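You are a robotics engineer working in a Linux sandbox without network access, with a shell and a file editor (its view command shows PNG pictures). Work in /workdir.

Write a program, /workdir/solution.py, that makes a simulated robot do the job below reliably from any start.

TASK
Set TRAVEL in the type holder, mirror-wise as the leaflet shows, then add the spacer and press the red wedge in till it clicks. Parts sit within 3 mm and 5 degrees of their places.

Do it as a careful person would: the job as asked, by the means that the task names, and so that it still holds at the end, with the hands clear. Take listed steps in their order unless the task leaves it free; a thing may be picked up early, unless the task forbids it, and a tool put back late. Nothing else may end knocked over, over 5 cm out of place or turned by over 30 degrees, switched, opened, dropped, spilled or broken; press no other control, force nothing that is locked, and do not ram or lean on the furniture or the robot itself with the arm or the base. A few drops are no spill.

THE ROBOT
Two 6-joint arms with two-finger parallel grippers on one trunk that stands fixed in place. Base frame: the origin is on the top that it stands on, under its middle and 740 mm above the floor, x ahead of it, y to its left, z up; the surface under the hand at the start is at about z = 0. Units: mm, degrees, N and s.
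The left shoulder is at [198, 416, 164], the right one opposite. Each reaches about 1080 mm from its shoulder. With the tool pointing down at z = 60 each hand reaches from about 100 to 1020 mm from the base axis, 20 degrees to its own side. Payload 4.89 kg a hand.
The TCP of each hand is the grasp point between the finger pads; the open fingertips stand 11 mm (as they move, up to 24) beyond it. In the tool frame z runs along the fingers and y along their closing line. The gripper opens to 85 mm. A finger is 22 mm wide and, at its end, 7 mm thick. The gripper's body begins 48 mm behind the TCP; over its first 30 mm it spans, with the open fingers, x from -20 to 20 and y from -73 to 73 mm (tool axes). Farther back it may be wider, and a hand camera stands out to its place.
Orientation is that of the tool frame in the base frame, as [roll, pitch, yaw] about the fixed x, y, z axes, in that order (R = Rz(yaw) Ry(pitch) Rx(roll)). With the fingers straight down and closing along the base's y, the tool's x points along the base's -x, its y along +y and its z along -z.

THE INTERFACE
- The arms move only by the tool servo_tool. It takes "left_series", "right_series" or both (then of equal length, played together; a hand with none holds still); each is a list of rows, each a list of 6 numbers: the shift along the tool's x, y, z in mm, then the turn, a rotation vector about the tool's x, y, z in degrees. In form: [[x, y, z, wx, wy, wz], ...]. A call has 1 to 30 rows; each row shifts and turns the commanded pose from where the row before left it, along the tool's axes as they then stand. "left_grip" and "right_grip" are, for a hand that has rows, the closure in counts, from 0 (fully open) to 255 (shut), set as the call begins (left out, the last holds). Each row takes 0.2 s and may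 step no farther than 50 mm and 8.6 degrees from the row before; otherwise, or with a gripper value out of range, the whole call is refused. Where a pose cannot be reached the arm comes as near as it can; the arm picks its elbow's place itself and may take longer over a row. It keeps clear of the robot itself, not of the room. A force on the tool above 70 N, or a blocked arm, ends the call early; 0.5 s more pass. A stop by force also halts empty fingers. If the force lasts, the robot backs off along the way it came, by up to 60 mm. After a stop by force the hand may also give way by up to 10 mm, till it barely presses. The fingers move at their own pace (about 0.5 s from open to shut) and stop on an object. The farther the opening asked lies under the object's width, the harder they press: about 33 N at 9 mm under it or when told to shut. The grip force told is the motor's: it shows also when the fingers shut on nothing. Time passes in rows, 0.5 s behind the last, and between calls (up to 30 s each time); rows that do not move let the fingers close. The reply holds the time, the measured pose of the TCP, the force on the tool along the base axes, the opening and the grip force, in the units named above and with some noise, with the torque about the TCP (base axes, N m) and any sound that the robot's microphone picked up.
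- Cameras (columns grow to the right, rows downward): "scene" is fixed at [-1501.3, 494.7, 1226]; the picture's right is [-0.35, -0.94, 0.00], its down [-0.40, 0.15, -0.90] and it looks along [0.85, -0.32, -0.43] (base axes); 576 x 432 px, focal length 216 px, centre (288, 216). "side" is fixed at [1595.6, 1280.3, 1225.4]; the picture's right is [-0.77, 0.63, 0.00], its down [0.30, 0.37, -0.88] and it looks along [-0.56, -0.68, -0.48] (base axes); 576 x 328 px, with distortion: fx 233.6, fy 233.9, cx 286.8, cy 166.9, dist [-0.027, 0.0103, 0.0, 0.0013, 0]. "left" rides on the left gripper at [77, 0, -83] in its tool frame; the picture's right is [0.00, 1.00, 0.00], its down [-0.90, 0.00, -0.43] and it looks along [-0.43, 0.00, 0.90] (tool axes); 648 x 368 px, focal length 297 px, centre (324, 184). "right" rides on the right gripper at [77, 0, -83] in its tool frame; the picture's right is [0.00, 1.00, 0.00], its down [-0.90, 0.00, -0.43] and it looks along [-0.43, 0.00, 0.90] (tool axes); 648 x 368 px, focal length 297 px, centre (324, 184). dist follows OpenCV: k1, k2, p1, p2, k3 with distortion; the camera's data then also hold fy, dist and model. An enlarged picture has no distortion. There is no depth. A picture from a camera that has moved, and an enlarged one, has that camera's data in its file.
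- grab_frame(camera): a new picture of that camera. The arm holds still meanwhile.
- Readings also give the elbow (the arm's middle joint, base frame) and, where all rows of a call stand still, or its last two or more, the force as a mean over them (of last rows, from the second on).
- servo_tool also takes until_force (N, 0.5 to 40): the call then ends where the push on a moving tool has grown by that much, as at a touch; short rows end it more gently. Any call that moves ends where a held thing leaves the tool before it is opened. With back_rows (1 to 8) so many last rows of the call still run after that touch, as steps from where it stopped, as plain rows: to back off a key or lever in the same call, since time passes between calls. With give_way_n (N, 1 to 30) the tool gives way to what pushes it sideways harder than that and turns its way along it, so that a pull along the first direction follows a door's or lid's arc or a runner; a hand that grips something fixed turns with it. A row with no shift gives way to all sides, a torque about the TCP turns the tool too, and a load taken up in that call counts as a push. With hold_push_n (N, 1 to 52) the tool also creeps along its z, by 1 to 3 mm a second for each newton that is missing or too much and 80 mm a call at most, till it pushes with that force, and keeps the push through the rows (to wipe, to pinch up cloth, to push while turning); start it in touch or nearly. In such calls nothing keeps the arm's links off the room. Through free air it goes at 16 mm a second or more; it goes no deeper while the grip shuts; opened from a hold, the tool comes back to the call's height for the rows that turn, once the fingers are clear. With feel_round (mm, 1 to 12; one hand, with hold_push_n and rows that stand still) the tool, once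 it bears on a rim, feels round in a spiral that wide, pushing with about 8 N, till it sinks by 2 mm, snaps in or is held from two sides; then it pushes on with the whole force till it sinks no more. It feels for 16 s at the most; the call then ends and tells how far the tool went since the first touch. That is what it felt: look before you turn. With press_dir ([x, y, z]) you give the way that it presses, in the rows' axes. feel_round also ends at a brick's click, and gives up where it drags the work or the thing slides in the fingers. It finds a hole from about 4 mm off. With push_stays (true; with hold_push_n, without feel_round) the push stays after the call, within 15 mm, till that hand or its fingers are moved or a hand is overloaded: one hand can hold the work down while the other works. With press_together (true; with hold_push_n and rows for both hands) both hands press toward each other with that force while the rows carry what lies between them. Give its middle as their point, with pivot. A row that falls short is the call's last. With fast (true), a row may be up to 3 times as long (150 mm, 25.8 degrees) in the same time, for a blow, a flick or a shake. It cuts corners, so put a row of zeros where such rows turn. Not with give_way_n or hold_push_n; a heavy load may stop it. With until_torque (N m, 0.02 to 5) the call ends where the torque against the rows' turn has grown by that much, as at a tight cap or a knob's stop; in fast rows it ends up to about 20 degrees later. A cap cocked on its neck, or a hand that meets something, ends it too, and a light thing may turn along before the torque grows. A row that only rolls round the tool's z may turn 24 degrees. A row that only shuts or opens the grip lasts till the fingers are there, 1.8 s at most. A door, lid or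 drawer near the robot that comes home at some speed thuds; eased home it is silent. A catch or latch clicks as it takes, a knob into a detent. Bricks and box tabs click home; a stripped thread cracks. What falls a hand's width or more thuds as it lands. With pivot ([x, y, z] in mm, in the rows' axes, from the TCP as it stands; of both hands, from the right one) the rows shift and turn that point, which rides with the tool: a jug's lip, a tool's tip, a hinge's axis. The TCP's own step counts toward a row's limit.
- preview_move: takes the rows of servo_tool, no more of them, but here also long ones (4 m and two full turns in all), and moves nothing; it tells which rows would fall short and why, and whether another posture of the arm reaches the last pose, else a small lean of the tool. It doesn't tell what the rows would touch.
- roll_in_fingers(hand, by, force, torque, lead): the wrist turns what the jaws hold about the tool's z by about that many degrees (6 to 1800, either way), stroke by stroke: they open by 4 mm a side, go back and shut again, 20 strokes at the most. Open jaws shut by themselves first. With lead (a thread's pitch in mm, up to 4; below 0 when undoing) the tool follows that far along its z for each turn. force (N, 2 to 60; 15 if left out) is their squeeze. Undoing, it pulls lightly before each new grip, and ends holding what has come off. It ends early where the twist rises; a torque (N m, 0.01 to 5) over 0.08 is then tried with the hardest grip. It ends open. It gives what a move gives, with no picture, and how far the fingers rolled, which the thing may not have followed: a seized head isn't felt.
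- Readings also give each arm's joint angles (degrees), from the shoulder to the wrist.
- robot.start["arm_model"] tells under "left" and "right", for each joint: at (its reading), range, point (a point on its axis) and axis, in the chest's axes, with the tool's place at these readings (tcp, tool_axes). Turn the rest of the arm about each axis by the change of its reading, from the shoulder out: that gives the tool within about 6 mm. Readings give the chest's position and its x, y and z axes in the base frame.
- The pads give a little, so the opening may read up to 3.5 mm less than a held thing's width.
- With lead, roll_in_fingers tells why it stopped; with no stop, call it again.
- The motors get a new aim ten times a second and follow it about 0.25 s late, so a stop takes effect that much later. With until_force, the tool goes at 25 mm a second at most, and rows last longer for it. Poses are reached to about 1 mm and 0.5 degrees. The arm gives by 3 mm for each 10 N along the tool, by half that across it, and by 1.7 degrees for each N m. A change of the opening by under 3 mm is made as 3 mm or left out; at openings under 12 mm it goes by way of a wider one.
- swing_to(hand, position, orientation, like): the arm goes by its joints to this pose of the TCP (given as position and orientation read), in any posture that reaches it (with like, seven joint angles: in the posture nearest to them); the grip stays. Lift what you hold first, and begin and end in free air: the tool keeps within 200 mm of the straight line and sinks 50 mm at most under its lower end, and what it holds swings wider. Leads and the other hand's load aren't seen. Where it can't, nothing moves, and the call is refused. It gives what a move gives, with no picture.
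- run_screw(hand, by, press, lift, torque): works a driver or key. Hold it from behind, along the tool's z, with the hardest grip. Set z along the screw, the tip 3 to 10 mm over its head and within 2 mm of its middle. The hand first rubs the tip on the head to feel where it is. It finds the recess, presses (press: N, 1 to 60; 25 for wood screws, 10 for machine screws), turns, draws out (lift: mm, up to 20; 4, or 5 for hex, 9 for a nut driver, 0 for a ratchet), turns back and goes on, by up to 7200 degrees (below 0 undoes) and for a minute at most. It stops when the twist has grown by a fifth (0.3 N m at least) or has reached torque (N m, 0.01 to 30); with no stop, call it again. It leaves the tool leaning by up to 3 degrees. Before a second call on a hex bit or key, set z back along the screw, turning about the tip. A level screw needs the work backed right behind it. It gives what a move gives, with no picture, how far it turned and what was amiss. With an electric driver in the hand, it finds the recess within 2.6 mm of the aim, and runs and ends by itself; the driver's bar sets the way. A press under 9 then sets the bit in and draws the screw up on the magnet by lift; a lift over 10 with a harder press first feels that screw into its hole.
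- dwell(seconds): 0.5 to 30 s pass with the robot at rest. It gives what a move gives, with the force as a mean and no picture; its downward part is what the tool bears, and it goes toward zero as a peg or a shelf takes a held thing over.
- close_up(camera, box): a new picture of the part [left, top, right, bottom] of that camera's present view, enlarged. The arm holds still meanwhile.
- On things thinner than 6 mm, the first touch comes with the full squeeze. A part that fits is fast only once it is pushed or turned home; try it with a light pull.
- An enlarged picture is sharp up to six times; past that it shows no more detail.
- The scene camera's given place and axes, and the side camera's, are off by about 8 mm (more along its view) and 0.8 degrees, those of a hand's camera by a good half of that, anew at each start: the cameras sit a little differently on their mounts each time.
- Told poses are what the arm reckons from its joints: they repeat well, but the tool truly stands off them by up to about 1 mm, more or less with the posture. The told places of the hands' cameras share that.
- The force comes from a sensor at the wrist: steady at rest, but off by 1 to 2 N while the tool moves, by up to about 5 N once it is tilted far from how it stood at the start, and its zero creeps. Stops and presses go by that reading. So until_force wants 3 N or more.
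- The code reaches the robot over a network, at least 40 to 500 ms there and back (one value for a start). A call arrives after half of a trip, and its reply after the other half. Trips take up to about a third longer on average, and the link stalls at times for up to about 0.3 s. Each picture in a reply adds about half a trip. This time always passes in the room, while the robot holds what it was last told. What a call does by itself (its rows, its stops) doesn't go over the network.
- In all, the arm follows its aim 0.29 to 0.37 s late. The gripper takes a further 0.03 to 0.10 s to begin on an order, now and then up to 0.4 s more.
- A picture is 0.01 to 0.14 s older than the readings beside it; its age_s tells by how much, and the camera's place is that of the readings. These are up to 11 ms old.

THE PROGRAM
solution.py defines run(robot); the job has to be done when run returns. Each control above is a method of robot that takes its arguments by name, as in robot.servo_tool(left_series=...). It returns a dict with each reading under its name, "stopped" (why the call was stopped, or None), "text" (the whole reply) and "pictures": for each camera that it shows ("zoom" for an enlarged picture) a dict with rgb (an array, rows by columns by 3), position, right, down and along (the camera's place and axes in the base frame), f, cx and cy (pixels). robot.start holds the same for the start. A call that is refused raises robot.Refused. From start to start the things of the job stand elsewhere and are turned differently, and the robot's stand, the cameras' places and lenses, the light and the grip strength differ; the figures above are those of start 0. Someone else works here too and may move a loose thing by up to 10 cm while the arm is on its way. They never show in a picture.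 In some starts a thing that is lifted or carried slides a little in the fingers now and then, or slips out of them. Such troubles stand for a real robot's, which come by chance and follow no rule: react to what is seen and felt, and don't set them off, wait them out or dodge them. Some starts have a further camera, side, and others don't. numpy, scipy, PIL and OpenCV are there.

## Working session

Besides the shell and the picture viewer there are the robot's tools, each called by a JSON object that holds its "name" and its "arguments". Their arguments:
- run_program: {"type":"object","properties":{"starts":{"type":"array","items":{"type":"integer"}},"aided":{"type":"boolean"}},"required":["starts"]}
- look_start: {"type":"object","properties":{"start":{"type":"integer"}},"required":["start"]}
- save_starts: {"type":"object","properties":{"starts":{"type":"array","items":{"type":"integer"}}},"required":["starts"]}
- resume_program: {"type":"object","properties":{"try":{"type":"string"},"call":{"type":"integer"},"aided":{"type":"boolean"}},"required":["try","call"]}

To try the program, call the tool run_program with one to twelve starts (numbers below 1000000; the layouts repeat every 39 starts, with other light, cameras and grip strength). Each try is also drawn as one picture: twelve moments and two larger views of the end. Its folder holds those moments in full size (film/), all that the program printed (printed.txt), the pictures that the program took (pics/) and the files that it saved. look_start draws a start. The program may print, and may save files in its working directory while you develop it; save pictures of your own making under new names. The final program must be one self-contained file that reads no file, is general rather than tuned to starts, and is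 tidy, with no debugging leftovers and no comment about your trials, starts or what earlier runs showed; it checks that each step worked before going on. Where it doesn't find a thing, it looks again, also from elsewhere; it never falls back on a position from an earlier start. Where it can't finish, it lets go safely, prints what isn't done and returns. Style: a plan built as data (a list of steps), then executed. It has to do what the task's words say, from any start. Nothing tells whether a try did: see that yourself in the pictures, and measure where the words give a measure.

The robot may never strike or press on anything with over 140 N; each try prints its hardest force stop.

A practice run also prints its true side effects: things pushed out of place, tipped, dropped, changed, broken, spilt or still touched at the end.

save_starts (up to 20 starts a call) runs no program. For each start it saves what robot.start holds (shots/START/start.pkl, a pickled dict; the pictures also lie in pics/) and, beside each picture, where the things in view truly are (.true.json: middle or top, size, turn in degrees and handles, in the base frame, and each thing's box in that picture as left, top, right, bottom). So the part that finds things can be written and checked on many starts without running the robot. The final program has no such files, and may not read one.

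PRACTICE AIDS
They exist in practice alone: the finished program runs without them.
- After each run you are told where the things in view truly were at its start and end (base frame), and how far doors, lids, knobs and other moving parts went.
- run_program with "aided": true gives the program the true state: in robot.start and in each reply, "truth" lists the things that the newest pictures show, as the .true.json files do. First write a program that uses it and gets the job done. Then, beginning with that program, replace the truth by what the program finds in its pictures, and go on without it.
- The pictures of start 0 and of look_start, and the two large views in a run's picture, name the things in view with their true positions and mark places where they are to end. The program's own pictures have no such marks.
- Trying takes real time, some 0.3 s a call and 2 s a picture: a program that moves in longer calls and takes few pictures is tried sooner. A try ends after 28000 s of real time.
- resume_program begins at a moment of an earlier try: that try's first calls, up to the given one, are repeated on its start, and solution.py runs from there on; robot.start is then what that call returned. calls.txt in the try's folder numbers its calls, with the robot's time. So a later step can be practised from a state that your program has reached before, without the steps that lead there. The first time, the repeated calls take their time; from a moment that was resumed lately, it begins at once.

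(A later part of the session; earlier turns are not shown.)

```bash
cd /workdir && cat src/d_scene.py src/e_arm.py
```

```text
# ---------------------------------------------------------------- what stands on the table

Care = namedtuple('Care', 'reach gap intrusion')
CARES = (Care(8, 1.5, 0), Care(4, 1.2, 25), Care(4, 0.3, 60), Care(1, 0.3, 120), Care(1, -1, 300))
CELL, MAP_CORNER, TALLEST, FOREARM_CLEAR = 10.0, np.array([-500.0, -700.0]), 300.0, 170.0
CELLS = MAP_CORNER + CELL * np.moveaxis(np.indices((150, 190)), 0, -1)


def grown(hull, margin):
    """A hull's corners with a level margin round them."""
    return np.vstack([hull + (margin * np.cos(a), margin * np.sin(a), 0) for a in np.radians(range(0, 360, 45))])


class Room:
    """The free room over the table: known things as upright boxes, all else as a map of heights."""

    def __init__(self, hulls, table, heights, swings):
        self.table, self.heights, self.swings = table, heights, swings
        boxes = [cv2.minAreaRect(np.float32(hull[:, :2])) for hull in hulls]
        self.axes = np.reshape([turn('z', angle)[:2, :2].T for _, _, angle in boxes], (-1, 2))
        self.middles = (self.axes * np.repeat([box[0] for box in boxes], 2, axis=0).reshape(-1, 2)).sum(1)
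        self.halves = np.ravel([box[1] for box in boxes]) / 2
        self.tops = np.array([hull[:, 2].max() for hull in hulls])

    def apart(self, points):
        """Each point's distance from the known things; negative inside."""
        beside = np.abs(points[:, :2] @ self.axes.T - self.middles) - self.halves
        apart = np.maximum(np.maximum(beside[:, ::2], beside[:, 1::2]), points[:, 2:] - self.tops)
        return apart.min(1, initial=np.inf)

    def gap(self, points):
        """The least distance of the points from the table and the known things, up to 15 mm."""
        low = points[points[:, 2] < self.tops.max(initial=0) + 15]
        return min(self.apart(low).min(initial=15), points[:, 2].min() - self.table)

    def intrusion(self, points):
        """How deep the points reach into room that was not seen to be empty."""
        cells = np.clip(np.round((points[:, :2] - MAP_CORNER) / CELL), 0, np.array(self.heights.shape) - 1)
        return (self.heights[tuple(cells.astype(int).T)] - points[:, 2]).max()

    def margins(self, side, tool, outline, least_reach=-np.inf):
        """How near the arm comes to the robot itself and to known things, and how deep it reaches into unseen room."""
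        joints = joints_for(side, tool)
        if joints[0] > self.swings[side] or np.any(joints != np.clip(joints, *JOINT_RANGE.T)):
            return Care(-np.inf, 0, 0)
        balls, hand = arm_balls(side, joints), apply(tool, outline)
        if (reach := self_margin(side, balls, hand)) < least_reach:
            return Care(reach, 0, 0)
        forearm = balls[FOREARM_BALLS, None] + BALL_RADII[FOREARM_BALLS, None, None] * UNDERSIDE
        points = np.vstack([hand, forearm[forearm[..., 2] < FOREARM_CLEAR]])
        return Care(reach, self.gap(points), self.intrusion(points))

    def allows(self, side, tool, opening, care):
        reach, gap, intrusion = self.margins(side, tool, hand_points(round(opening)), care.reach)
        return reach >= care.reach and gap >= care.gap and intrusion <= care.intrusion

    def way_out(self, load, hand):
        """The level shift that takes a load from under or beside other things before it is lifted."""
        for distance in (0, 4, 8, 12):
            shifts = [way for way in grown(np.zeros((1, 3)), distance) if self.apart(load + way).min() > 2.5]
            if shifts:
                return max(shifts, key=lambda way: self.apart(np.vstack([load, hand]) + way).min())
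        return np.zeros(3)

    def hides(self, points, eye):
        toward = (eye - points) / np.linalg.norm(eye - points, axis=1, keepdims=True)
        rays = points[:, None] + np.array([1.5, 4, 8, 13, 19, 26])[:, None] * toward[:, None]
        return (self.apart(rays.reshape(-1, 3)) < -0.2).reshape(rays.shape[:2]).any(1)


class Scene:
    """Where things were last seen.  Spares are the hulls of letters that the word does not need."""

    def __init__(self):
        self.holder, self.places, self.spares, self.pictures = None, {}, [], []
        self.heights = np.full(CELLS.shape[:2], TALLEST)
        self.bare, self.case = np.zeros(CELLS.shape[:2], bool), []

    @property
    def table(self):
        return 0.0 if self.holder is None else self.holder[2, 3] - RIM_HEIGHT

    def holder_hulls(self):
        return [] if self.holder is None else [apply(self.holder, box_corners(*box)) for box in HOLDER_BOXES]

    def part_hulls(self, without=None):
        return [apply(at, part.corners) for part, at in self.places.items() if part is not without]

    def room(self, without=None):
        hulls = self.holder_hulls() + self.part_hulls(without) + self.spares
        return Room(hulls, self.table, self.heights, {side: self.swing(side) for side in MIRROR})

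    def swing(self, side):
        """How far an arm may turn inward: where the table goes on behind it, things may stand in its shoulder's way."""
        behind = CELLS - apply(MIRROR[side], ARM_FOOT)[:2]
        return 5 if self.bare[(behind[..., 0] < -360) & (np.abs(behind[..., 1]) < 300)].sum() > 100 else 180

    def is_set(self, part, at=None, along=4.5):
        """Whether the part, as last seen or at that pose, stands in the channel within so far of its place."""
        at = self.places.get(part) if at is None else at
        return at is not None and any(
            np.all(np.abs(difference(self.holder @ part.place, at @ alike)) < (along, 2.5, 2.5, 4, 4, 4))
            for alike in part.alike)

    def chart(self):
        """Map how tall unknown things may be: room is empty where the table or the type case shows through it."""
        known = [grown(hull, 7) for hull in self.holder_hulls() + self.part_hulls()]
        levels = np.arange(0, TALLEST + 1, 15)
        points = np.stack([np.dstack([CELLS, np.full(CELLS.shape[:2], self.table + z)]) for z in levels], axis=2)
        empty = np.zeros(points.shape[:3], bool)
        empty[..., -1] = True
        for picture in self.pictures:
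            green = cv2.blur(greenness(picture.tone), (3, 3)) > TABLE_GREEN
            wooden = cv2.blur(yellowness(picture.tone), (9, 9)) > 0.05
            through = green | (wooden * picture.silhouette(self.case) + picture.silhouette(known) > 0)
            pixels = picture.project(points)
            empty |= sample(cv2.erode(through * picture.in_view, None), pixels) > 0.5
            self.bare |= sample(green * picture.in_view, pixels[:, :, 0]) > 0.5
        tall = ndimage.maximum_filter(levels[empty.argmax(2)], 3)
        self.heights = self.table + np.where(tall > 0, tall, -TALLEST)

    def new_things(self, pairs):
        """The middles of unknown things round the holder, from pairs of an earlier and a present picture."""
        grid = apply(self.holder, np.moveaxis(np.mgrid[-110:190:2.5, -80:80:2.5, -36:40:2.5], 0, -1))
        points, room = grid.reshape(-1, 3), self.room()
        known = [grown(hull, 1.5) for hull in self.part_hulls() + self.spares]
        votes = np.zeros(len(points))
        for before, now in pairs:
            changed = now.changes(before, self.holder[2, 3] - 15)
            votes += sample((3 * changed - 2) * now.in_view * (1 - now.silhouette(known)), now.project(points))
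        mass = ndimage.gaussian_filter((votes.clip(0) * (room.apart(points) > 0)).reshape(grid.shape[:3]), 2.5)
        peaks = (mass == ndimage.maximum_filter(mass, 9)) & (mass > 0.4)
        return grid[peaks][np.argsort(-mass[peaks])][:4]

    def free_spots(self, without):
        """Places on the bare table with room round them, the handiest first."""
        points = np.column_stack([CELLS.reshape(-1, 2), np.full(self.bare.size, self.table)])
        room = np.minimum(ndimage.distance_transform_edt(self.bare).ravel() * CELL, self.room(without).apart(points))
        far = np.linalg.norm(points - self.holder[:3, 3], axis=1)
        merit = np.where(room > 40, np.minimum(room, 80) - 0.2 * far, -np.inf)
        spots = []
        while len(spots) < 8 and merit.max() > -np.inf:
            spots.append(points[merit.argmax(), :2])
            merit[np.linalg.norm(points[:, :2] - spots[-1], axis=1) < 70] = -np.inf
        return spots


# ---------------------------------------------------------------- moving

ROW_STEP, ROW_TURN, MOST_ROWS = 36.0, 7.5, 30
TRAVEL_LEVELS = (0, 110, 150, 220, 300, 400)


def in_rows(poses, step=ROW_STEP):
    """The poses after the first, with others put between them so that each is one row from the last."""
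    result = []
    for a, b in zip(poses, poses[1:]):
        six = difference(a, b)
        count = int(max(np.linalg.norm(six[:3]) / step, np.linalg.norm(six[3:]) / ROW_TURN)) + 1
        result += [a @ twist(six * k / count) for k in range(1, count + 1)]
    return result


def way_between(side, start, goal, level):
    """Up to the level, over by the joints, and down."""
    ends = [raised(end, max(level - end[2, 3], 0)) for end in (start, goal)]
    joints = [joints_for(side, end) for end in ends]
    count = int(np.abs(joints[1] - joints[0]).max() / 6) + 2
    over = [tool_at(side, angles) for angles in np.linspace(*joints, count)]
    for tool, height in zip(over, np.linspace(ends[0][2, 3], ends[1][2, 3], count)):
        tool[2, 3] = height
    return in_rows([start] + over + [goal])


def detours(side, start, goal):
    """Ways that lead by a point aside."""
    chance, joints = np.random.default_rng(0), [joints_for(side, end) for end in (start, goal)]
    for _ in range(200):
        aside = tool_at(side, joints[0] + chance.uniform(0.1, 0.9) * (joints[1] - joints[0]))
        aside = shift(*chance.normal(0, 130, 2), chance.uniform(110, 400) - aside[2, 3]) @ aside
        first, second = chance.uniform(0, aside[2, 3], 2)
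        yield way_between(side, start, aside, first) + way_between(side, aside, goal, second)


def safest_way(side, start, goal, danger, climbing):
    """The way with the least danger, and of those the lowest; a detour only where no direct way is safe."""
    direct = [way_between(side, start, goal, level) for level in TRAVEL_LEVELS]
    unavoidable, best, least = 3 * (danger(start) + danger(goal)) + 20, None, np.inf
    for number, way in enumerate(itertools.chain(direct, detours(side, start, goal))):
        effort = climbing * sum(tool[2, 3] for tool in way)
        costs = itertools.takewhile(lambda cost: cost < least, itertools.accumulate(map(danger, way), initial=effort))
        if len(costs := list(costs)) > len(way):
            best, least, safe = way, costs[-1], costs[-1] - effort < unavoidable
        if safe and number >= len(direct) - 1:
            break
    return best


class Arm:
    """One arm with its gripper and camera.  aim is the pose that it has been told to hold."""

    def __init__(self, robot, side):
        self.robot, self.side = robot, side
        self.correction, self.calibrated, self.sounds = np.zeros(6), False, set()
        self.read(robot.start)
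        self.aim = self.tool

    def read(self, reply):
        rotation = Rotation.from_euler('xyz', reply[self.side + '_orientation'], degrees=True)
        self.tool = pose(rotation.as_matrix(), reply[self.side + '_position'])
        self.force = np.array(reply[self.side + '_wrist_force'])
        self.opening = reply[self.side + '_gripper_width']
        self.sounds.add(str(reply.get('heard')))

    def send(self, poses, opening=None, **options):
        """One call of the servo; gives why it was stopped, if it was."""
        options[self.side + '_series'] = [difference(a, b).tolist() for a, b in zip([self.aim] + poses, poses)]
        if opening is not None:
            options[self.side + '_grip'] = int(np.clip(round(3 * (FULL_OPENING - opening)), 0, 255))
        try:
            reply = self.robot.servo_tool(**options)
        except self.robot.Refused as refusal:
            raise Trouble(f'a move was refused: {refusal}')
        self.read(reply)
        self.aim = self.tool if reply['stopped'] else poses[-1]
        return reply['stopped']

    def follow(self, poses, opening=None, touch=None):
        """Run through the poses; with touch (N), end at a touch and tell whether there was one."""
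        for first in range(0, len(poses), MOST_ROWS):
            stopped = self.send(poses[first:first + MOST_ROWS], opening, **({'until_force': touch} if touch else {}))
            if stopped and touch and 'force on the tool' in stopped:
                return True
            miss = difference(self.aim, self.tool)
            if stopped or np.linalg.norm(miss[:3]) > (10 if touch else 6) or np.linalg.norm(miss[3:]) > 2.5:
                self.aim = self.tool
                raise Trouble(stopped) if stopped else OutOfReach('the arm fell short of its aim')
            self.aim = self.aim @ twist(0.4 * miss)
        return False

    def line(self, goal, step=ROW_STEP, **options):
        return self.follow(in_rows([self.aim, goal], step), **options)

    def grip(self, opening):
        self.follow([self.aim], opening)

    def travel(self, goal, room, opening=None, load=np.empty((0, 3))):
        """Go to the goal by a way that keeps clear; load is what it holds, in the tool frame."""
        outline, snags = np.vstack([hand_points(round(max(self.opening, opening or 0))), load]), []

        def danger(tool):
            reach, gap, intrusion = room.margins(self.side, tool, outline)
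            return (10 * np.clip(6 - reach, 0, 100) + 20 * max(8 - gap, 0) + 3 * max(intrusion + 10, 0)
                    + 300 * sum(np.linalg.norm(difference(tool, snag)) < 30 for snag in snags))

        while len(snags) < 4:
            way = safest_way(self.side, self.aim, goal, danger, 0.02 if len(load) else 0.0001)
            with contextlib.suppress(OutOfReach):
                return self.follow(way, opening)
            reached = np.argmin([np.linalg.norm(difference(self.tool, tool)) for tool in way])
            if reached >= len(way) - 2:
                break
            snags.append(way[reached + 1])
            with contextlib.suppress(OutOfReach):
                self.line(way[max(reached - 1, 0)])
        raise OutOfReach('the arm cannot get there')

    def visit(self, view, room):
        """Go as near to that view as the arm can."""
        with contextlib.suppress(OutOfReach):
            self.travel(view, room, FULL_OPENING)

    def look(self):
        data = self.robot.grab_frame(camera=self.side)['pictures'][self.side]
        return Picture(data, self.correction, self.tool, self.opening)

    def close_up(self, points, margin):
        """An enlarged picture of these points and a margin (mm) round them."""
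        eye = self.tool @ CAMERA_POSE @ twist(self.correction)
        local = apply(np.linalg.inv(eye), points)
        depth = np.maximum(local[:, 2:], 20)
        low = (PICTURE_SIZE / 2 + FOCAL * (local[:, :2] - margin) / depth).min(0)
        high = (PICTURE_SIZE / 2 + FOCAL * (local[:, :2] + margin) / depth).max(0)
        half = PICTURE_SIZE / 2 * np.clip(((high - low) / PICTURE_SIZE).max(), 1 / 6, 1)
        middle = np.clip((low + high) / 2, half, PICTURE_SIZE - half)
        reply = self.robot.close_up(camera=self.side, box=np.r_[middle - half, middle + half].tolist())
        return Picture(reply['pictures']['zoom'], self.correction, self.tool, self.opening)

    def views_of(self, point, room, count, distances=(200, 300)):
        """Poses from which to see the point, as unlike each other as can be, in the order of the wrist's roll."""
        for care in CARES:
            poses = [looking_at(point, distance, heading, pitch) for distance in distances
                     for pitch in (0, -16, CAMERA_PITCH) for heading in range(0, 360, 30)]
            poses = [tool for tool in poses if room.allows(self.side, tool, FULL_OPENING, care._replace(gap=15))]
            if len(poses) >= count:
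                break
        traits = np.array([np.r_[(point - apply(tool, CAMERA)) / 150, tool[:3, 1] / 2] for tool in poses])
        chosen = [0] if poses else []
        while len(chosen) < min(count, len(poses)):
            chosen.append(cdist(traits, traits[chosen]).min(1).argmax())
        return sorted((poses[k] for k in chosen), key=lambda tool: joints_for(self.side, tool)[5])
```

```bash
cd /workdir && cat src/f_plan.py src/g_look.py
```

```text
# ---------------------------------------------------------------- choosing grips

HOVER = 50.0
FINGER_ROOM = 8.0
STEEPEST_GRIP = 62.0
Grasp = namedtuple('Grasp', 'tool width narrowest cost')
Move = namedtuple('Move', 'side start grasp goal')


def grasp_within(part, approach, closing, limits, asides, cost):
    """The grip from that way whose pads cover most of the part and keep within the (normal, least) limits."""
    axes = np.column_stack([np.cross(closing, approach), closing, approach])
    width = np.ptp(part.corners @ closing)
    aside, depth = (grid.ravel() for grid in np.meshgrid(asides, np.arange(-10, 3.1, 0.25)))
    tcp = part.middle + np.outer(aside, axes[:, 0]) + np.outer(depth - tip_reach(width), approach)
    pad, inner = pad_points(width, 1.0) @ axes.T, (part.inner - part.middle) @ axes
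    cover = ((np.abs(inner[:, 0] - aside[:, None]) < PAD_WIDTH / 2) & (inner[:, 2] < depth[:, None])).mean(1)
    for normal, least in limits:
        cover[tcp @ normal + (pad @ normal).min() < least] = 0
    best = np.argmax(cover + 0.001 * (depth - np.abs(aside)))
    if cover[best] < 0.12:
        return None
    square = any(closing @ face > 0.999 for face in part.closings)
    narrowest = width if square else min(part.width, BODY_DEPTH)
    return Grasp(pose(axes, tcp[best]), width, narrowest, cost + 100 * max(0.3 - cover[best], 0))


@functools.lru_cache(None)
def setting_grasps(part):
    """Grips that leave the pads clear of the rim and of the part before, upright or leaning along the channel."""
    grasps = []
    for lean, side in itertools.product(range(-40, 41, 10), (1, -1)):
        clear = apply(turn('y', max(lean, 0)), (-1, 0, 0))
        limits = [(UP, CHANNEL_DEPTH + 2), (clear, clear @ (part.width / 2, 0, BODY_HEIGHT + RELIEF) + 0.5)]
        grasps.append(grasp_within(part, apply(turn('y', lean), -UP), np.array([0, side, 0]), limits,
                                   np.arange(-15, 15.1, 0.25), abs(lean)))
    return [grasp for grasp in grasps if grasp]


@functools.lru_cache(None)
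def turning_grasps(part, face, onto):
    """Grips that take the part off one face and put it down on the same or a neighbouring one."""
    downs, grasps = np.array([part.faces[face], part.faces[onto]]), []
    limits = [(-down, 2.5 - (part.corners @ down).max()) for down in downs]
    swing = angle_between(*downs) / 2
    for closing in part.closings:
        if swing > 55 or np.abs(downs @ closing).max() > 0.01:
            continue
        for tilt, aside in itertools.product(range(-45, 46, 15), (0, 5, -5, 9, -9)):
            if swing + abs(tilt) < STEEPEST_GRIP:
                approach = apply(twist(np.r_[0, 0, 0, closing * tilt]), downs.sum(0) / np.linalg.norm(downs.sum(0)))
                grasps.append(grasp_within(part, approach, closing, limits, [aside], swing + abs(tilt) + abs(aside)))
    return [grasp for grasp in grasps if grasp]


def pinches(part, at, floors):
    """Grips from any side, square with the part or not, whose pads stay above one of those heights."""
    headings = [np.degrees(np.arctan2(*(at[:2, :3] @ closing)[::-1])) + 90 for closing in part.closings]
    for heading, pitch, floor in itertools.product(headings + list(range(0, 360, 15)), (0, 25, -25, 45, -45), floors):
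        _, closing, approach = tool_pose((0, 0, 0), heading, pitch)[:3, :3].T @ at[:3, :3]
        if np.ptp(part.corners @ closing) < 30:
            for aside in (0, 7, -7):
                skew = min(angle_between(closing, face) for face in part.closings)
                if grasp := grasp_within(part, approach, closing, [(at[2, :3], floor - at[2, 3])], [aside],
                                         2 * skew + abs(pitch) / 2 + abs(aside)):
                    yield grasp


def pressing_poses(point):
    """Poses that put the lowest part of the shut fingertips on the point, with their lean."""
    for lean, heading in itertools.product((0, 15, -15, 30, -30, 45, -45), range(0, 360, 30)):
        tool = tool_pose((0, 0, 0), heading, lean)
        tips = apply(tool, pad_points(0, 1.0))
        yield shift(*(point - tips[tips[:, 2] < tips[:, 2].min() + 0.1].mean(0))) @ tool, abs(lean)


class Planner:
    """Chooses the next move of one part: straight to its place, or first to a free spot for a new grip."""

    def __init__(self, scene, part, side, failures):
        self.scene, self.part, self.failures = scene, part, failures
        self.room, self.spots = scene.room(part), scene.free_spots(part)
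        self.sides = {name: 0 if name == side else 14 for name in MIRROR}
        self.care, self.settings, self.stages = CARES[0], [], {}

    def can_reach(self, side, tool, opening):
        """Whether the hand can come down to that pose, and has not failed there twice."""
        if -tool[2, 2] < np.cos(np.radians(STEEPEST_GRIP)) or abs(tool[2, 1]) > 0.15:
            return False
        misses = [difference(tool, failed) for name, failed in self.failures if name == side]
        return (sum(np.linalg.norm(miss) < 8 for miss in misses) < 2
                and all(self.room.allows(side, raised(tool, height), opening, self.care) for height in (0, HOVER)))

    def can_grip(self, side, at, grasp):
        return self.can_reach(side, at @ grasp.tool, grasp.width + FINGER_ROOM)

    def can_take(self, side, at, grasp):
        """Whether the hand gets at the part there, and the shutting fingers catch nothing else."""
        shut = apply(at @ grasp.tool, hand_points(round(grasp.width - 3)))
        return self.room.gap(shut) > -0.5 and self.can_grip(side, at, grasp)

    def by_cost(self, grasps):
        return sorted(((grasp.cost + extra, side, grasp) for grasp in grasps for side, extra in self.sides.items()),
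                      key=lambda option: option[0])

    def rests(self, face):
        """Poses on the free spots with that face down."""
        return [self.part.resting(self.part.faces[face], *spot, yaw, self.scene.table)
                for spot in self.spots for yaw in range(0, 360, 30)]

    def good_rests(self, face, stops):
        """Those rests from which the part gets to its place with that many more stops."""
        if (face, stops) not in self.stages:
            self.stages[face, stops] = [at for at in self.rests(face) if self.move_from(at, stops)]
        return self.stages[face, stops]

    def move_from(self, at, stops):
        """The first move of a way to the part's place with that many stops, or None."""
        part = self.part
        if stops == 0:
            return next((Move(side, at @ alike, grasp, None) for _, side, grasp in self.settings
                         for alike in part.alike if self.can_take(side, at @ alike, grasp)), None)
        face = part.face_down(at)
        for onto in range(len(part.faces)):
            grasps = turning_grasps(part, face, onto)
            if grasps and (goals := self.good_rests(onto, stops - 1)):
                for _, side, grasp in self.by_cost(grasps):
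                    if self.can_take(side, at, grasp):
                        for goal in goals:
                            if self.can_grip(side, goal, grasp):
                                return Move(side, at, grasp, goal)
        return None

    def move_clear(self, at):
        """A move that takes the part, just as it lies, out of a tight place to a free spot, or None."""
        part, table = self.part, self.scene.table
        floors = [height + self.care.gap + 0.3 for height in (part.lowest(at), table + 8, table + RIM_HEIGHT)
                  if height > part.lowest(at) - 0.1]
        for _, side, grasp in self.by_cost(pinches(part, at, floors)):
            if self.can_take(side, at, grasp) and (goal := self.spot_for(side, grasp, at)) is not None:
                return Move(side, at, grasp, goal)
        return None

    def spot_for(self, side, grasp, at):
        """A pose on a free spot, leaning as this one does, where the part can be left with that grip; or None."""
        level = raised(at, self.scene.table - self.part.lowest(at))
        goals = (shift(*(spot - at[:2, 3]), 0) @ self.part.swivelled(level, yaw)
                 for spot in self.spots for yaw in range(0, 360, 30))
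        return next((goal for goal in goals if self.can_grip(side, goal, grasp)), None)

    def next_move(self):
        at, place = self.scene.places[self.part], self.scene.holder @ self.part.place
        for self.care in CARES:
            options = [option for option in self.by_cost(setting_grasps(self.part))
                       if self.can_grip(option[1], place, option[2])]
            if options:
                self.settings = [option for option in options if option[0] < options[0][0] + 16]
                break
        for self.care in CARES:
            self.stages = {}
            for stops in range(3):
                if move := self.move_from(at, stops):
                    return move
            if self.care is not CARES[0] and self.room.apart(apply(at, self.part.corners)).min() < 25:
                if move := self.move_clear(at):
                    return move
        raise Trouble('no grip will take it to its place')

    def way_down(self, side, grasp, at):
        """A free spot where the part that was taken at that pose can be left again."""
        for self.care in CARES:
            if (goal := self.spot_for(side, grasp, at)) is not None:
                return goal
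        raise Trouble('there is no room to put it down')

    def press(self, point):
        """The hand and the pose with which to press on the point."""
        options = [(lean + extra, side, tool) for tool, lean in pressing_poses(point)
                   for side, extra in self.sides.items()]
        for self.care in CARES:
            for _, side, tool in sorted(options, key=lambda option: option[0]):
                if self.can_reach(side, tool, 0):
                    return side, tool
        raise Trouble('neither hand can get at it')


# ---------------------------------------------------------------- finding things

SURVEY_HEIGHT = 400.0
SURVEY_VIEWS = [tool_pose((x, y, SURVEY_HEIGHT), heading, CAMERA_PITCH) for x, y, heading in (
    (330, 700, 180), (380, 450, 180), (320, 130, 180), (150, 190, 160), (470, 280, 180), (300, 0, 210),
    (430, 600, 230), (150, 720, 230), (400, 200, 120))]
VIEW_BEHIND = PARKED['right'] @ turn('y', 55)
GOOD_FIT, GOOD_HINT, LEGIBLE = 0.65, 0.55, 0.48


class Finder:
    """The two arms, of which one works while the other is parked, and what they find with their cameras."""

    def __init__(self, robot, parts):
        self.arms = {side: Arm(robot, side) for side in MIRROR}
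        self.arm, self.scene, self.empty_holder, self.surveyed = self.arms['left'], Scene(), [], False
        self.parts, self.letters = parts, [part for part in parts if part.outlines]

    def use(self, side):
        if self.arm.side != side:
            self.arm.travel(PARKED[self.arm.side], self.scene.room())
            self.arm = self.arms[side]
        if not self.arm.calibrated:
            self.calibrate([], 0.5)

    def look_from(self, view):
        """A wide picture from there, which also goes into the map."""
        self.arm.visit(view, self.scene.room())
        self.scene.pictures.append(self.arm.look())
        return self.scene.pictures[-1]

    def find_holder(self):
        scene, found = self.scene, []
        for arm in self.arms.values():
            arm.line(raised(arm.aim, SURVEY_HEIGHT - arm.aim[2, 3]))
        self.arms['right'].visit(VIEW_BEHIND, scene.room())
        scene.pictures.append(self.arms['right'].look())
        self.arms['right'].travel(PARKED['right'], scene.room())
        for number, view in enumerate(SURVEY_VIEWS):
            picture = self.look_from(view)
            for guess, score in holder_guesses(picture):
                if score > 3 and (fit := rim_in(picture, guess)).share > 0.8:
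                    found.append((score, guess, (picture, picture.project(apply(fit.at, RIM_CORNERS)))))
            if found and number >= 2:
                break
        else:
            raise Trouble('the holder is not to be seen')
        guess = max(found, key=lambda entry: entry[0])[1]
        sightings = [sighting for _, at, sighting in found if np.linalg.norm(difference(guess, at)) < 40]
        scene.holder = fit_camera(sightings, guess, 30, self.arm.correction)
        scene.chart()
        self.calibrate(sightings, 30)
        self.empty_holder = scene.pictures[-4:]

    def calibrate(self, sightings, doubt):
        """Look at the holder from several sides to learn how this hand's camera sits on its mount."""
        arm, scene, known, sharp = self.arm, self.scene, self.scene.holder, 0
        for count in (4, 7):
            for view in arm.views_of(known[:3, 3], scene.room(), count):
                self.look_from(view)
                picture = arm.close_up(apply(scene.holder, RIM_CORNERS), 22)
                fit = rim_in(picture, scene.holder)
                corners = apply(fit.at, RIM_CORNERS)
                if fit.share > 0.75 and picture.shows(corners).all():
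                    sightings.append((picture, picture.project(corners)))
                    scene.holder, sharp = fit_camera(sightings, known, doubt, arm.correction), sharp + 1
            if min(sharp, len(sightings)) >= 3:
                arm.calibrated = True
                return scene.chart()
        raise Trouble('the holder does not show clearly enough')

    def survey(self):
        """Look over the table till all the parts are found."""
        scene = self.scene
        for view in SURVEY_VIEWS[1:] + SURVEY_VIEWS[:1]:
            if missing := [part for part in self.parts if part not in scene.places]:
                wide = self.look_from(view)
                if missing[0].outlines:
                    self.read_letters(wide)
                hints = [(part, hint) for part in missing if not part.outlines for hint in self.hints(wide, part)]
                scene.chart()
                for part, (share, point) in hints:
                    if share > GOOD_HINT and part not in scene.places:
                        self.inspect(part, point)
        for part in self.parts:
            if part not in scene.places:
                self.find(part, [])
        scene.chart()
        self.surveyed = True

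    def find(self, part, near):
        """Look for a part that is not where it was: first near those points, then everywhere."""
        tried = []
        for point in self.leads(part, near):
            if all(np.linalg.norm(point - other) > 7 for other in tried):
                tried.append(point)
                if self.inspect(part, point):
                    return self.scene.chart()
        raise NotFound(f'the {part.name} is not to be seen')

    def leads(self, part, near):
        """Points at which the part may be, the likeliest first; the arm looks about for them as they are wanted."""
        scene = self.scene

        def from_views(views):
            for side, view in views:
                self.use(side)
                hints = self.hints(self.look_from(view), part)
                faint.extend(point for share, point in hints if share <= GOOD_HINT)
                yield from (point for share, point in hints if share > GOOD_HINT)

        faint = []
        yield from from_views([(self.arm.side, view) for point in near
                               for view in self.arm.views_of(point, scene.room(), 2, [300])])
        yield from self.changes_at_holder()
        yield from sorted(faint, key=lambda point: min(np.linalg.norm(point - other) for other in near))[:4]
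        faint = []
        yield from from_views(('left', view) for view in SURVEY_VIEWS)
        yield from faint
        for spare in list(scene.spares) if part.outlines else []:
            others = scene.spares = [hull for hull in scene.spares if hull is not spare]
            yield spare.mean(0)
            scene.spares = others + [spare]

    def changes_at_holder(self):
        """Points where something unknown has come to lie on or by the holder since it was empty."""
        self.use('left')
        return self.scene.new_things([(before, self.look_from(before.tool)) for before in self.empty_holder])

    def close_ups(self, wide, part, covered, count):
        """The likeliest points for such a part in the wide picture, each with a close-up that shows it."""
        level, pictures = self.scene.table + part.height * 0.7, []
        for pixel in spots(wide, part, level, self.scene.holder_hulls() + self.scene.part_hulls() + covered)[:count]:
            point = wide.on_level(pixel, level)
            around = point + box_corners((-13, -13, -10), (13, 13, 8))
            if wide.shows(around).all():
                if not any(picture.shows(around).all() for picture in pictures):
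                    pictures.append(self.arm.close_up(around, 25))
                yield point, max(pictures, key=lambda picture: picture.shows(around).sum())

    def read_letters(self, wide):
        """Note the letters that stand in the type case."""
        scene, support = self.scene, self.scene.table + CASE_FLOOR
        for point, picture in self.close_ups(wide, self.letters[0], [], 16):
            fits = {part: match_resting([picture], part, point, part.faces[:1], support) for part in self.letters}
            part = max(fits, key=lambda part: legibility(picture, part, fits[part].at))
            others = [hull for hull in scene.spares if np.linalg.norm(hull.mean(0)[:2] - point[:2]) > 14]
            if legibility(picture, part, fits[part].at) > LEGIBLE:
                scene.places.setdefault(part, fits[part].at)
                scene.spares = others
            else:
                part = max(fits, key=lambda part: fits[part].share)
                body = refine([picture], part.body_edges, fits[part].at, (2, 2, 0, 0, 0, 8))
                if body.share < 0.55:
                    continue
                scene.spares = others + [grown(apply(body.at, part.corners), 1.5)]
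            scene.case.append(grown(apply(fits[part].at, part.corners), 70))

    def hints(self, wide, part):
        """Points where the colours suggest the part, each with how well its shape fits there, the best first."""
        scene, hints = self.scene, []
        for point, picture in self.close_ups(wide, part, scene.spares, 3):
            fit = match_resting([picture], part, point, part.faces, scene.table, scene.room().hides)
            hints.append((fit.share, apply(fit.at, part.middle) if fit.share > GOOD_HINT else point))
        return sorted(hints, key=lambda hint: -hint[0])

    def inspect(self, part, point):
        """Look at the point from several sides, note the part if it is there, and tell whether it is."""
        scene, pictures, hidden = self.scene, [], self.scene.room().hides
        for view in self.arm.views_of(point, scene.room(), 4):
            self.look_from(view)
            pictures.append(self.arm.close_up(point[None], 28))
        if not pictures:
            return False
        fit = best_of(match_resting(pictures, part, point, part.faces, scene.table + support, hidden)
                      for support in (0, CASE_FLOOR))
        if fit.share < 0.85:
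            fit = best_of([fit, match_tumbled(pictures, part, point, hidden)])
        if found := fit.evidence > 30 and any(self.confirms(picture, part, fit) for picture in pictures):
            scene.places[part] = right_end_up(pictures, part, fit.at)
        return found

    @staticmethod
    def confirms(picture, part, fit):
        face_up = part.outlines and fit.at[2, 2] > 0.9
        return legibility(picture, part, fit.at) > LEGIBLE - 0.08 if face_up else fit.share > GOOD_FIT

    def resight(self, part, expected, picture=None):
        """Note where the part is if it shows at or close to that pose, and tell whether it does."""
        scene, hidden = self.scene, self.scene.room(part).hides
        picture = picture or self.arm.close_up(apply(expected, part.corners), 10)
        if scene.is_set(part, expected, along=np.inf):
            poses = search([picture], part.edges, [expected], 5, 1.25, scene.holder[None, :3, 0])
            fit = best_fit([picture], part, [expected] + poses, hidden, (2, 0.5, 0.3, 0, 0, 1), axes=scene.holder[:3, :3])
        else:
            poses = [part.swivelled(expected, yaw) for yaw in range(-15, 16, 5)]
            poses = [expected] + search([picture], part.edges, poses, 7.5, 1.25)[:3]
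            fit = best_fit([picture], part, poses, hidden)
            if abs(fit.at[2, 2]) > 0.9:
                fit = fit._replace(at=right_end_up([picture], part, fit.at))
            if part.outlines and (fit.share < 0.9 or not self.confirms(picture, part, fit)):
                other = match_resting([picture], part, apply(expected, part.middle), part.faces, part.lowest(expected), hidden)
                fit = other if other.evidence > fit.evidence + 12 else fit
        if found := self.confirms(picture, part, fit):
            scene.places[part] = fit.at
        return found
```

```bash
cd /workdir && cat src/h_job.py; cat dev/trace.py dev/env.py dev/lg.sh dev/show.py build.sh; nproc; ls runs | tail -30
```

```text
# ---------------------------------------------------------------- doing the job

SETTING_GAP = 3.0
OVER_SLOT = 36.0
HARDEST_PRESS = 58.0
SQUEEZE = 12.0


class Job(Finder):
    """The skills that the plan is made of."""

    def __init__(self, robot, parts):
        super().__init__(robot, parts)
        self.held, self.working_at, self.failures, self.traces = None, None, [], {}
        self.disturbed, self.checked, self.clicked = False, 0, False

    def planner(self, part):
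        return Planner(self.scene, part, self.arm.side, self.failures)

    def lose(self, part, *points):
        """Forget where the part is, but keep the points near which to look for it."""
        self.scene.places.pop(part, None)
        self.traces[part] = [np.r_[point[:2], self.scene.table + 10] for point in points]

    def expect(self, part, at, what):
        if not self.resight(part, at):
            self.lose(part, at[:3, 3])
            raise Trouble(what)

    def advance(self, part):
        """Move the part one leg of the way to its place."""
        if self.disturbed:
            self.check_row(self.parts.index(part))
        if part not in self.scene.places:
            self.find(part, self.traces[part])
        if self.scene.is_set(part):
            return
        self.checked = min(self.checked, self.parts.index(part))
        move = self.planner(part).next_move()
        self.use(move.side)
        self.pick(part, move.start, move.grasp)
        if move.goal is None:
            self.insert(part, move.grasp)
        else:
            self.put_down(part, move.grasp, move.goal)

    def carry(self, at):
        """Bring the held part to that pose and note how it sits in the fingers; give the picture and the fit."""
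        arm, (part, grasp, taken_from) = self.arm, self.held
        arm.travel(at @ grasp.tool, self.scene.room(part), load=apply(np.linalg.inv(grasp.tool), part.corners))
        self.check_grip()
        at, middle = arm.tool @ np.linalg.inv(grasp.tool), shift(*part.middle)
        picture = arm.close_up(apply(at, part.corners), 32)
        fit = match_held(picture, part, at, arm.tool)
        slid = difference(at @ middle, fit.at @ middle)
        if seen := fit.share > GOOD_FIT and np.linalg.norm(slid[3:]) < 18:
            if np.linalg.norm(slid[:3]) < 2.5 and np.linalg.norm(slid[3:]) < 5:
                slid = np.r_[grasp.tool[:3, 1] * (grasp.tool[:3, 1] @ slid[:3]), 0, 0, 0]
            grasp = grasp._replace(tool=middle @ np.linalg.inv(middle @ twist(slid)) @ grasp.tool)
            self.held = part, grasp, taken_from
        return picture, grasp, seen

    def grips(self):
        return self.held[1].narrowest - 3.6 < self.arm.opening < self.held[1].width + 1.5

    def check_grip(self):
        if not self.grips():
            raise Trouble(f'the fingers are {self.arm.opening:.1f} mm apart: the part is not squarely between them')

    def pick(self, part, at, grasp):
        arm, opening = self.arm, grasp.width + FINGER_ROOM
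        self.working_at = at @ grasp.tool
        arm.travel(raised(self.working_at, HOVER), self.scene.room(), opening)
        self.expect(part, at, 'it is no longer where it was')
        miss, at = difference(at, self.scene.places[part]), self.scene.places[part]
        if np.linalg.norm(miss[:3]) > 4 or np.linalg.norm(miss[3:]) > 5:
            raise Trouble('it has shifted')
        tool = at @ grasp.tool
        arm.follow(in_rows([arm.aim, raised(tool, HOVER), raised(tool, 30)], 20))
        if arm.line(tool, step=5, touch=5):
            self.lose(part, at[:3, 3])
            raise Trouble('the fingers met something on the way down')
        self.held = part, grasp, at
        arm.grip(grasp.narrowest - SQUEEZE)
        self.check_grip()
        aside = shift(*self.scene.room(part).way_out(apply(at, part.inner), apply(tool, hand_points(round(grasp.width)))))
        arm.follow(in_rows([arm.aim, raised(tool, 3), aside @ raised(tool, 3), aside @ raised(tool, HOVER)], 15))
        self.check_grip()

    def release(self, part, grasp, at):
        """Let go, rise and see that the part stays."""
        self.arm.grip(grasp.width + FINGER_ROOM - 1)
        self.held, self.scene.places[part] = None, at
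        self.arm.line(raised(self.arm.aim, HOVER), step=15)
        self.expect(part, at, 'it did not stay as it was put')

    def put_down(self, part, grasp, at, anyhow=False):
        arm, self.working_at = self.arm, at @ grasp.tool
        _, slid, _ = self.carry(raised(at, HOVER))
        if self.scene.room(part).allows(arm.side, at @ slid.tool, grasp.width + FINGER_ROOM, CARES[2]):
            grasp = slid
        arm.follow(in_rows([arm.aim, raised(at @ grasp.tool, HOVER), raised(at @ grasp.tool, 16)], 20))
        arm.line(raised(at @ grasp.tool, -3), step=2, touch=4)
        if not anyhow and arm.tool[2, 3] > (at @ grasp.tool)[2, 3] + 7:
            raise Trouble('the hand met something before the part stood')
        self.release(part, grasp, at)

    def slot(self, part):
        """Where the part comes to stand, in the holder's frame, behind the one before it."""
        index = self.parts.index(part)
        if index == 0:
            return part.place
        before = self.parts[index - 1]
        seen = apply(np.linalg.inv(self.scene.holder) @ self.scene.places[before], before.middle)
        return shift(min(seen[0] - before.place[0, 3], 0), 0, 0) @ part.place

    def insert(self, part, grasp):
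        """Lower the part into the channel, a little short of its place, and slide it up to the row."""
        arm, is_wedge = self.arm, part is self.parts[-1]
        short = shift(-SETTING_GAP, 0, 0) @ self.slot(part)
        self.working_at = self.scene.holder @ part.place @ grasp.tool
        picture, grasp, seen = self.carry(raised(self.scene.holder @ short, OVER_SLOT))
        if not seen:
            raise Trouble('it has slid too far in the fingers')
        short = short @ grasp.tool
        rim = refine([picture], RIM_EDGES, self.scene.holder, (0.3, 1.5, 0, 0, 0, 0.5))
        holder = rim.at if rim.share > 0.5 else self.scene.holder
        along = holder[:3, 0]
        arm.sounds.clear()
        if is_wedge:
            if arm.line(raised(holder @ short, CHANNEL_DEPTH + 3), step=3, touch=5):
                raise Trouble('it met something above the channel')
            self.slide(along, SETTING_GAP + 8)
            start = shift(*(-0.4 * along)) @ arm.aim
        else:
            start = raised(holder @ short, OVER_SLOT - 6)
        self.lower(start, (holder @ short)[2, 3], holder[:3, 1])
        if not is_wedge:
            arm.line(raised(arm.aim, 0.5))
            self.slide(along, SETTING_GAP + 7 + part.place[0, 3] - self.slot(part)[0, 3])
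        self.release(part, grasp, holder @ part.place)

    def slide(self, along, farthest):
        if not self.arm.line(shift(*(farthest * along)) @ self.arm.aim, step=2, touch=4):
            raise Trouble('it did not come up against the row')

    def lower(self, start, floor, across):
        """Go down till the tool is at the floor's height; where the rim is in the way, try a little aside."""
        arm = self.arm
        for aside in (0, 0.6, -0.6, 1.2, -1.2):
            top = shift(*(aside * across)) @ start
            arm.follow(in_rows([arm.aim, raised(arm.aim, top[2, 3] - arm.aim[2, 3]), top], 10))
            arm.line(raised(top, floor - 2.5 - top[2, 3]), step=3, touch=5)
            above = arm.tool[2, 3] - floor
            if above < 7.5:
                return
            if above > CHANNEL_DEPTH + 5:
                break
            start = raised(start, floor + above + 4 - start[2, 3])
        raise Trouble(f'it stopped {above:.0f} mm above the bottom of the channel')

    def check_row(self, count):
        """See that the first so many parts stand in their places."""
        scene, unseen = self.scene, self.parts[:count]
        self.disturbed = False
        for view in self.arm.views_of(scene.holder[:3, 3], scene.room(), 4):
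            if unseen:
                self.arm.visit(view, scene.room())
                picture = self.arm.close_up(apply(scene.holder, RIM_CORNERS), 8)
                unseen = [part for part in unseen
                          if not (self.resight(part, scene.holder @ part.place, picture) and scene.is_set(part))]
        for part in unseen:
            self.lose(part, scene.holder[:3, 3])
        if unseen:
            raise Trouble('not in place: ' + ', '.join(part.name for part in unseen))
        self.checked = count

    def press(self, wedge):
        """Push on the wedge's head with the shut fingers till it clicks."""
        if 'snap' not in self.arm.sounds:
            head = apply(self.scene.places[wedge], (0, 0, wedge.height))
            side, self.working_at = self.planner(wedge).press(head)
            self.use(side)
            arm, tool = self.arm, self.working_at
            arm.travel(raised(tool, HOVER), self.scene.room(), 0)
            self.expect(wedge, self.scene.places[wedge], 'the wedge is no longer in its place')
            tool = shift(*(apply(self.scene.places[wedge], (0, 0, wedge.height)) - head)) @ tool
            arm.line(raised(tool, 8), step=20)
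            arm.sounds.clear()
            idle = arm.force[2]
            for _ in range(30):
                if 'snap' in arm.sounds or abs(arm.force[2] - idle) > HARDEST_PRESS or arm.send([raised(arm.aim, -1.5)]):
                    break
            arm.line(raised(tool, HOVER), step=15)
        self.clicked = 'snap' in self.arm.sounds
        if not self.clicked:
            raise Trouble('it did not click')

    def recover(self):
        """After a trouble: rise clear, and put down whatever is still in the hand."""
        arm = self.arm
        if self.working_at is not None:
            self.failures.append((arm.side, self.working_at))
        self.working_at = None
        if self.held:
            part, grasp, taken_from = self.held
            self.disturbed = self.disturbed or np.linalg.norm(arm.tool[:2, 3] - self.scene.holder[:2, 3]) < 150
            if not self.grips() and (arm.opening < grasp.width or arm.tool[2, 3] < (taken_from @ grasp.tool)[2, 3] + 5):
                self.let_go()
        arm.line(raised(arm.aim, max(self.scene.table + 110 - arm.aim[2, 3], 0)), step=15)
        if self.held:
            spot = self.planner(part).way_down(arm.side, grasp, taken_from)
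            self.put_down(part, grasp, spot, anyhow=True)

    def let_go(self):
        part, grasp, taken_from = self.held
        self.held = None
        self.lose(part, self.arm.tool[:3, 3], taken_from[:3, 3])
        self.arm.grip(max(self.arm.opening, grasp.width) + FINGER_ROOM - 1)

    def leave(self):
        """Take the hand clear; if it still holds something, first let that down where it is."""
        arm = self.arm
        if self.held:
            with contextlib.suppress(Trouble):
                arm.line(raised(arm.aim, self.scene.table - arm.aim[2, 3]), step=4, touch=5)
            self.let_go()
        arm.line(raised(arm.aim, max(self.scene.table + 150 - arm.aim[2, 3], 0)))


Step = namedtuple('Step', 'name action is_done tries')


def make_plan(job):
    *row, wedge = job.parts

    def setting(part):
        return Step(f'set the {part.name}', lambda: job.advance(part), lambda: job.clicked or job.scene.is_set(part), 30)

    def checking(name, count):
        return Step(name, lambda: job.check_row(count), lambda: job.checked >= count, 4)

    return [
        Step('find the holder', job.find_holder, lambda: job.arms['left'].calibrated, 2),
        Step('find the parts', job.survey, lambda: job.surveyed, 2),
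        *[setting(part) for part in row],
        checking('check the word and the spacer', len(row)),
        setting(wedge),
        Step('press the wedge in till it clicks', lambda: job.press(wedge), lambda: job.clicked, 4),
        checking('check the locked holder', len(job.parts)),
    ]


def attempt(name, action):
    """Run the action; print and give the trouble that it meets, if any."""
    try:
        action()
        return None
    except Trouble as trouble:
        print(f'{name}: {trouble}')
        return trouble


def run(robot):
    job = Job(robot, make_parts())
    plan, tried = make_plan(job), Counter()
    while (step := next((step for step in plan if not step.is_done()), None)) and tried[step.name] < step.tries:
        job.working_at = None
        trouble = attempt(step.name, step.action)
        tried[step.name] += 10 if isinstance(trouble, NotFound) else 1
        if trouble and all(attempt('recover', job.recover) for _ in range(4)):
            attempt('let go', job.leave)
    attempt('take the hands clear', job.leave)
    undone = [step.name for step in plan if not step.is_done()]
    print('Not done: ' + '; '.join(undone) if undone else f'{WORD} is set and the wedge has clicked in.')


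# ---- development tracing
import pickle, time, traceback, warnings; warnings.simplefilter("ignore")
LOG=[]; PICS=[]; JOB=[]; T0=time.time()
def note(*a): LOG.append('%6.1f '%(time.time()-T0)+' '.join(str(x) for x in a))
np.set_printoptions(suppress=True,linewidth=200,precision=2)
_pinit=Picture.__init__
def _rec(self,data,correction,tool,opening):
    _pinit(self,data,correction,tool,opening); self.n=len(PICS)
    d={k:v for k,v in data.items() if k!='rgb'}; d['png']=cv2.imencode('.png',self.rgb)[1]
    PICS.append(dict(data=d,tool=tool,opening=opening,correction=correction,side='left' if correction is JOB[0].arms['left'].correction else 'right')); note('   pic',self.n,'f',round(self.focal))
Picture.__init__=_rec
def short(x):
    if isinstance(x,Part): return x.name
    if isinstance(x,Picture): return 'pic%d'%x.n
    if isinstance(x,Fit): return 'Fit(%s %.2f %s)'%(short(x.at),x.share,x.evidence)
    if isinstance(x,Grasp): return 'G(%s w%.0f c%.0f)'%(short(x.tool),x.width,x.cost)
    if isinstance(x,np.ndarray) and x.shape==(4,4): return '%s%s'%(x[:3,3].round(1),Rotation.from_matrix(x[:3,:3]).as_euler('xyz',degrees=True).round(1))
    if isinstance(x,(list,tuple)): return '['+','.join(short(y) for y in x[:8])+']'
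    if isinstance(x,float): return '%.2f'%x
    return str(x) if not callable(x) else ''
def wrap(owner,name,after=False):
    f=owner[name] if isinstance(owner,dict) else getattr(owner,name)
    def g(*a,**k):
        args=' '.join(short(x) for x in a if not isinstance(x,(Finder,Planner,Arm,Scene)))
        if not after: note(name,args)
        r=f(*a,**k)
        if after: note('  ',name,args,'->',short(r))
        return r
    if isinstance(owner,dict): owner[name]=g
    else: setattr(owner,name,g)
for n in 'advance pick insert put_down release press check_row recover leave lose'.split(): wrap(Job,n)
for n in 'find inspect read_letters'.split(): wrap(Finder,n)
wrap(Scene,'new_things',True)
for n in 'hints resight'.split(): wrap(Finder,n,True)
wrap(Planner,'next_move',True); wrap(globals(),'rim_in',True); wrap(globals(),'fit_camera',True)
_mh=match_held
def match_held(picture,part,at,tool):
    f=_mh(picture,part,at,tool); note('   held',short(picture),part.name,'%.2f'%f.share,difference(at@shift(*part.middle),f.at@shift(*part.middle)))
    H=JOB[0].scene.holder
    if np.linalg.norm(at[:2,3]-H[:2,3])<75:
        r=refine([picture], RIM_EDGES, H, (0.3, 1.5, 0, 0, 0, 0.5)); note('   rim %.2f'%r.share,r.evidence,difference(H,r.at))
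    return f
_conf=Finder.confirms
def conf(picture,part,fit):
    r=_conf(picture,part,fit); H=JOB[0].scene.holder
    note('     confirms',short(picture),part.name,short(fit),'leg %.2f'%legibility(picture,part,fit.at) if part.outlines else '',r,difference(H@part.place,fit.at) if np.linalg.norm(fit.at[:3,3]-H[:3,3])<70 else ''); return r
Finder.confirms=staticmethod(conf)
_send=Arm.send
def send(self,poses,opening=None,**o):
    r=_send(self,poses,opening,**o); job=JOB[0]; extra=''
    if job.held and job.scene.holder is not None:
        part,grasp,_=job.held; d=difference(job.scene.holder@part.place,self.tool@np.linalg.inv(grasp.tool))
        if np.linalg.norm(d[:3])<45: extra='slot %s'%d[:3]
    note('     send',self.side,len(poses),'open',opening,o,'->',short(self.tool),'miss',difference(poses[-1],self.tool)[:3].round(1),'F',self.force,'w',self.opening,extra,r or '',self.sounds-{'None'} or '')
    return r
Arm.send=send
_att=attempt
SNAPS={}; CALLS=[0]
def snapshot():
    j=JOB[0]; sc=j.scene; nm=lambda d:{p.name:v for p,v in d.items()}
    SNAPS[CALLS[0]]=pickle.dumps(dict(holder=sc.holder,places=nm(sc.places),spares=sc.spares,case=sc.case,heights=sc.heights,bare=sc.bare,pictures=[p.n for p in sc.pictures],side=j.arm.side,
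        arms={s:(a.correction,a.calibrated,a.aim,a.sounds) for s,a in j.arms.items()},traces=nm(j.traces),flat={k:getattr(j,k) for k in ('failures','surveyed','checked','clicked')}))
def restore(j,run,call):
    d=pickle.load(open('/workdir/runs/%s/trace.pkl'%run,'rb')); s=pickle.loads(d['snaps'][call]); sc=j.scene; P={p.name:p for p in j.parts}; CALLS[0]=call
    sc.holder,sc.spares,sc.case,sc.heights,sc.bare=[s[k] for k in 'holder spares case heights bare'.split()]
    sc.places={P[k]:v for k,v in s['places'].items()}; j.traces={P[k]:v for k,v in s['traces'].items()}; j.__dict__.update(s['flat']); j.arm=j.arms[s['side']]
    for k,a in j.arms.items(): a.correction[:],a.calibrated,a.aim,a.sounds=s['arms'][k]
    for n in s['pictures']:
        e=d['pics'][n]; data=dict(e['data']); data['rgb']=cv2.imdecode(data.pop('png'),1); sc.pictures.append(Picture(data,j.arms[e['side']].correction,e['tool'],e['opening']))
class Counted:
    def __init__(s,r): s.r=r
    def __getattr__(s,k):
        v=getattr(s.r,k)
        if k in ('start','Refused'): return v
        def g(**a): CALLS[0]+=1; return v(**a)
        return g
def attempt(name,action):
    if not JOB[0].held: snapshot()
    note('STEP',name,'call',CALLS[0])
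    def act():
        try: action()
        except Trouble as e: note('TROUBLE',name,e); raise
    return _att(name,act)
_jinit=Job.__init__
def jinit(self,*a):
    JOB.append(self); _jinit(self,*a)
    if 'RESUME' in globals(): restore(self,*RESUME)
Job.__init__=jinit
_run=run
def run(robot):
    try: _run(Counted(robot))
    except Exception: note(traceback.format_exc()); print(traceback.format_exc()[-700:])
    finally:
        open('log.txt','w').write('\n'.join(LOG)); sc=JOB[0].scene
        pickle.dump(dict(snaps=SNAPS,pics=PICS,holder=sc.holder,places={p.name:a for p,a in sc.places.items()},spares=sc.spares,heights=sc.heights,bare=sc.bare),open('trace.pkl','wb'))
        print('%d pics %.0fs swing %d'%(len(PICS),time.time()-T0,sc.swing('right')))
import pickle,glob,time,sys,os
sys.path.insert(0,'/workdir/dev')
from util import m, load
for f in sorted(glob.glob('/workdir/src/*.py')): exec(compile(open(f).read(),f,'exec'))
np.set_printoptions(suppress=True,linewidth=170,precision=2)
def draw(pic,edges,at,im=None,col=(255,255,0)):
    im=pic.rgb.copy() if im is None else im
    sh,px,n=pic.edge_view(edges,at)
    for p in px: cv2.circle(im,tuple((p*8).round().astype(int)),7,col,-1,cv2.LINE_AA,3)
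    return im
def yaw_of(T): return np.degrees(np.arctan2(T[1,0],T[0,0]))
def g1(start):
    d=load(sorted(glob.glob('/workdir/runs/*_start%d/g1.pkl'%start))[-1])
    d['pics']=[(e['tag'],Picture(e['data'],d['correction'],e['tool'],e['opening'])) for e in d['log']]
    return d
G1=[1,24,3,10,23,27,13,19,35,7]
def trace(run):
    d=load(glob.glob('/workdir/runs/%s/trace.pkl'%run)[-1])
    class L:
        def __getitem__(s,k):
            e=d['pics'][k]; data=dict(e['data']); data['rgb']=cv2.imdecode(data['png'],1); return Picture(data,e['correction'],e['tool'],e['opening'])
        def __len__(s): return len(d['pics'])
    d['P']=L(); return d
def E(pos,eul): return pose(Rotation.from_euler('xyz',eul,degrees=True).as_matrix(),pos)
PS=make_parts(); PN={p.name:p for p in PS}

def reach_margin(side,tool): return Room([],0,np.full(CELLS.shape[:2],-300.),dict(left=180,right=180)).margins(side,tool,hand_points(25)).reach
#!/bin/bash
# compact log: dev/lg.sh RUN from to
sed -n "$2,$3p" /workdir/runs/$1/log.txt | grep -v "    pic \|  resight" | sed -e 's/stopped in row \([0-9]*\) ([a-z]* hand): /STOP /; s/; the commanded.*//; s/the force on the tool changed.*/touch/; s/ miss \[[^]]*\]//; s/open None //; s/{} //; s/until_force/uf/; s/  */ /g; s/\[ /[/g; s/\. / /g; s/\.\]/]/g' | cut -c1-190
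exec(open('/workdir/dev/env.py').read())
d=trace(sys.argv[1]); ks=[int(k) for k in sys.argv[2:]]
m([cv2.putText(d['P'][k].rgb.copy(),str(k),(5,25),0,.8,(255,255,0),2) for k in ks],2 if len(ks)<5 else 3,s=1 if len(ks)<5 else .75)
#!/bin/bash
# ./build.sh [dev/trace.py [RUN CALL]]
cd /workdir; cat src/*.py $1 > solution.py; [ -n "$2" ] && echo "RESUME=('$2',$3)" >> solution.py; python -m py_compile solution.py && echo built
2
020_start7
021_start3
022_start0
022_start1
022_start13
022_start3
023_start0
023_start1
024_start0
024_start10
024_start13
024_start24
024_start35
024_start7
025_start1
025_start10
025_start19
025_start23
025_start24
025_start27
025_start32
025_start35
026_start35
027_start32
028_start1
028_start19
028_start23
028_start24
028_start27
028_start35
```

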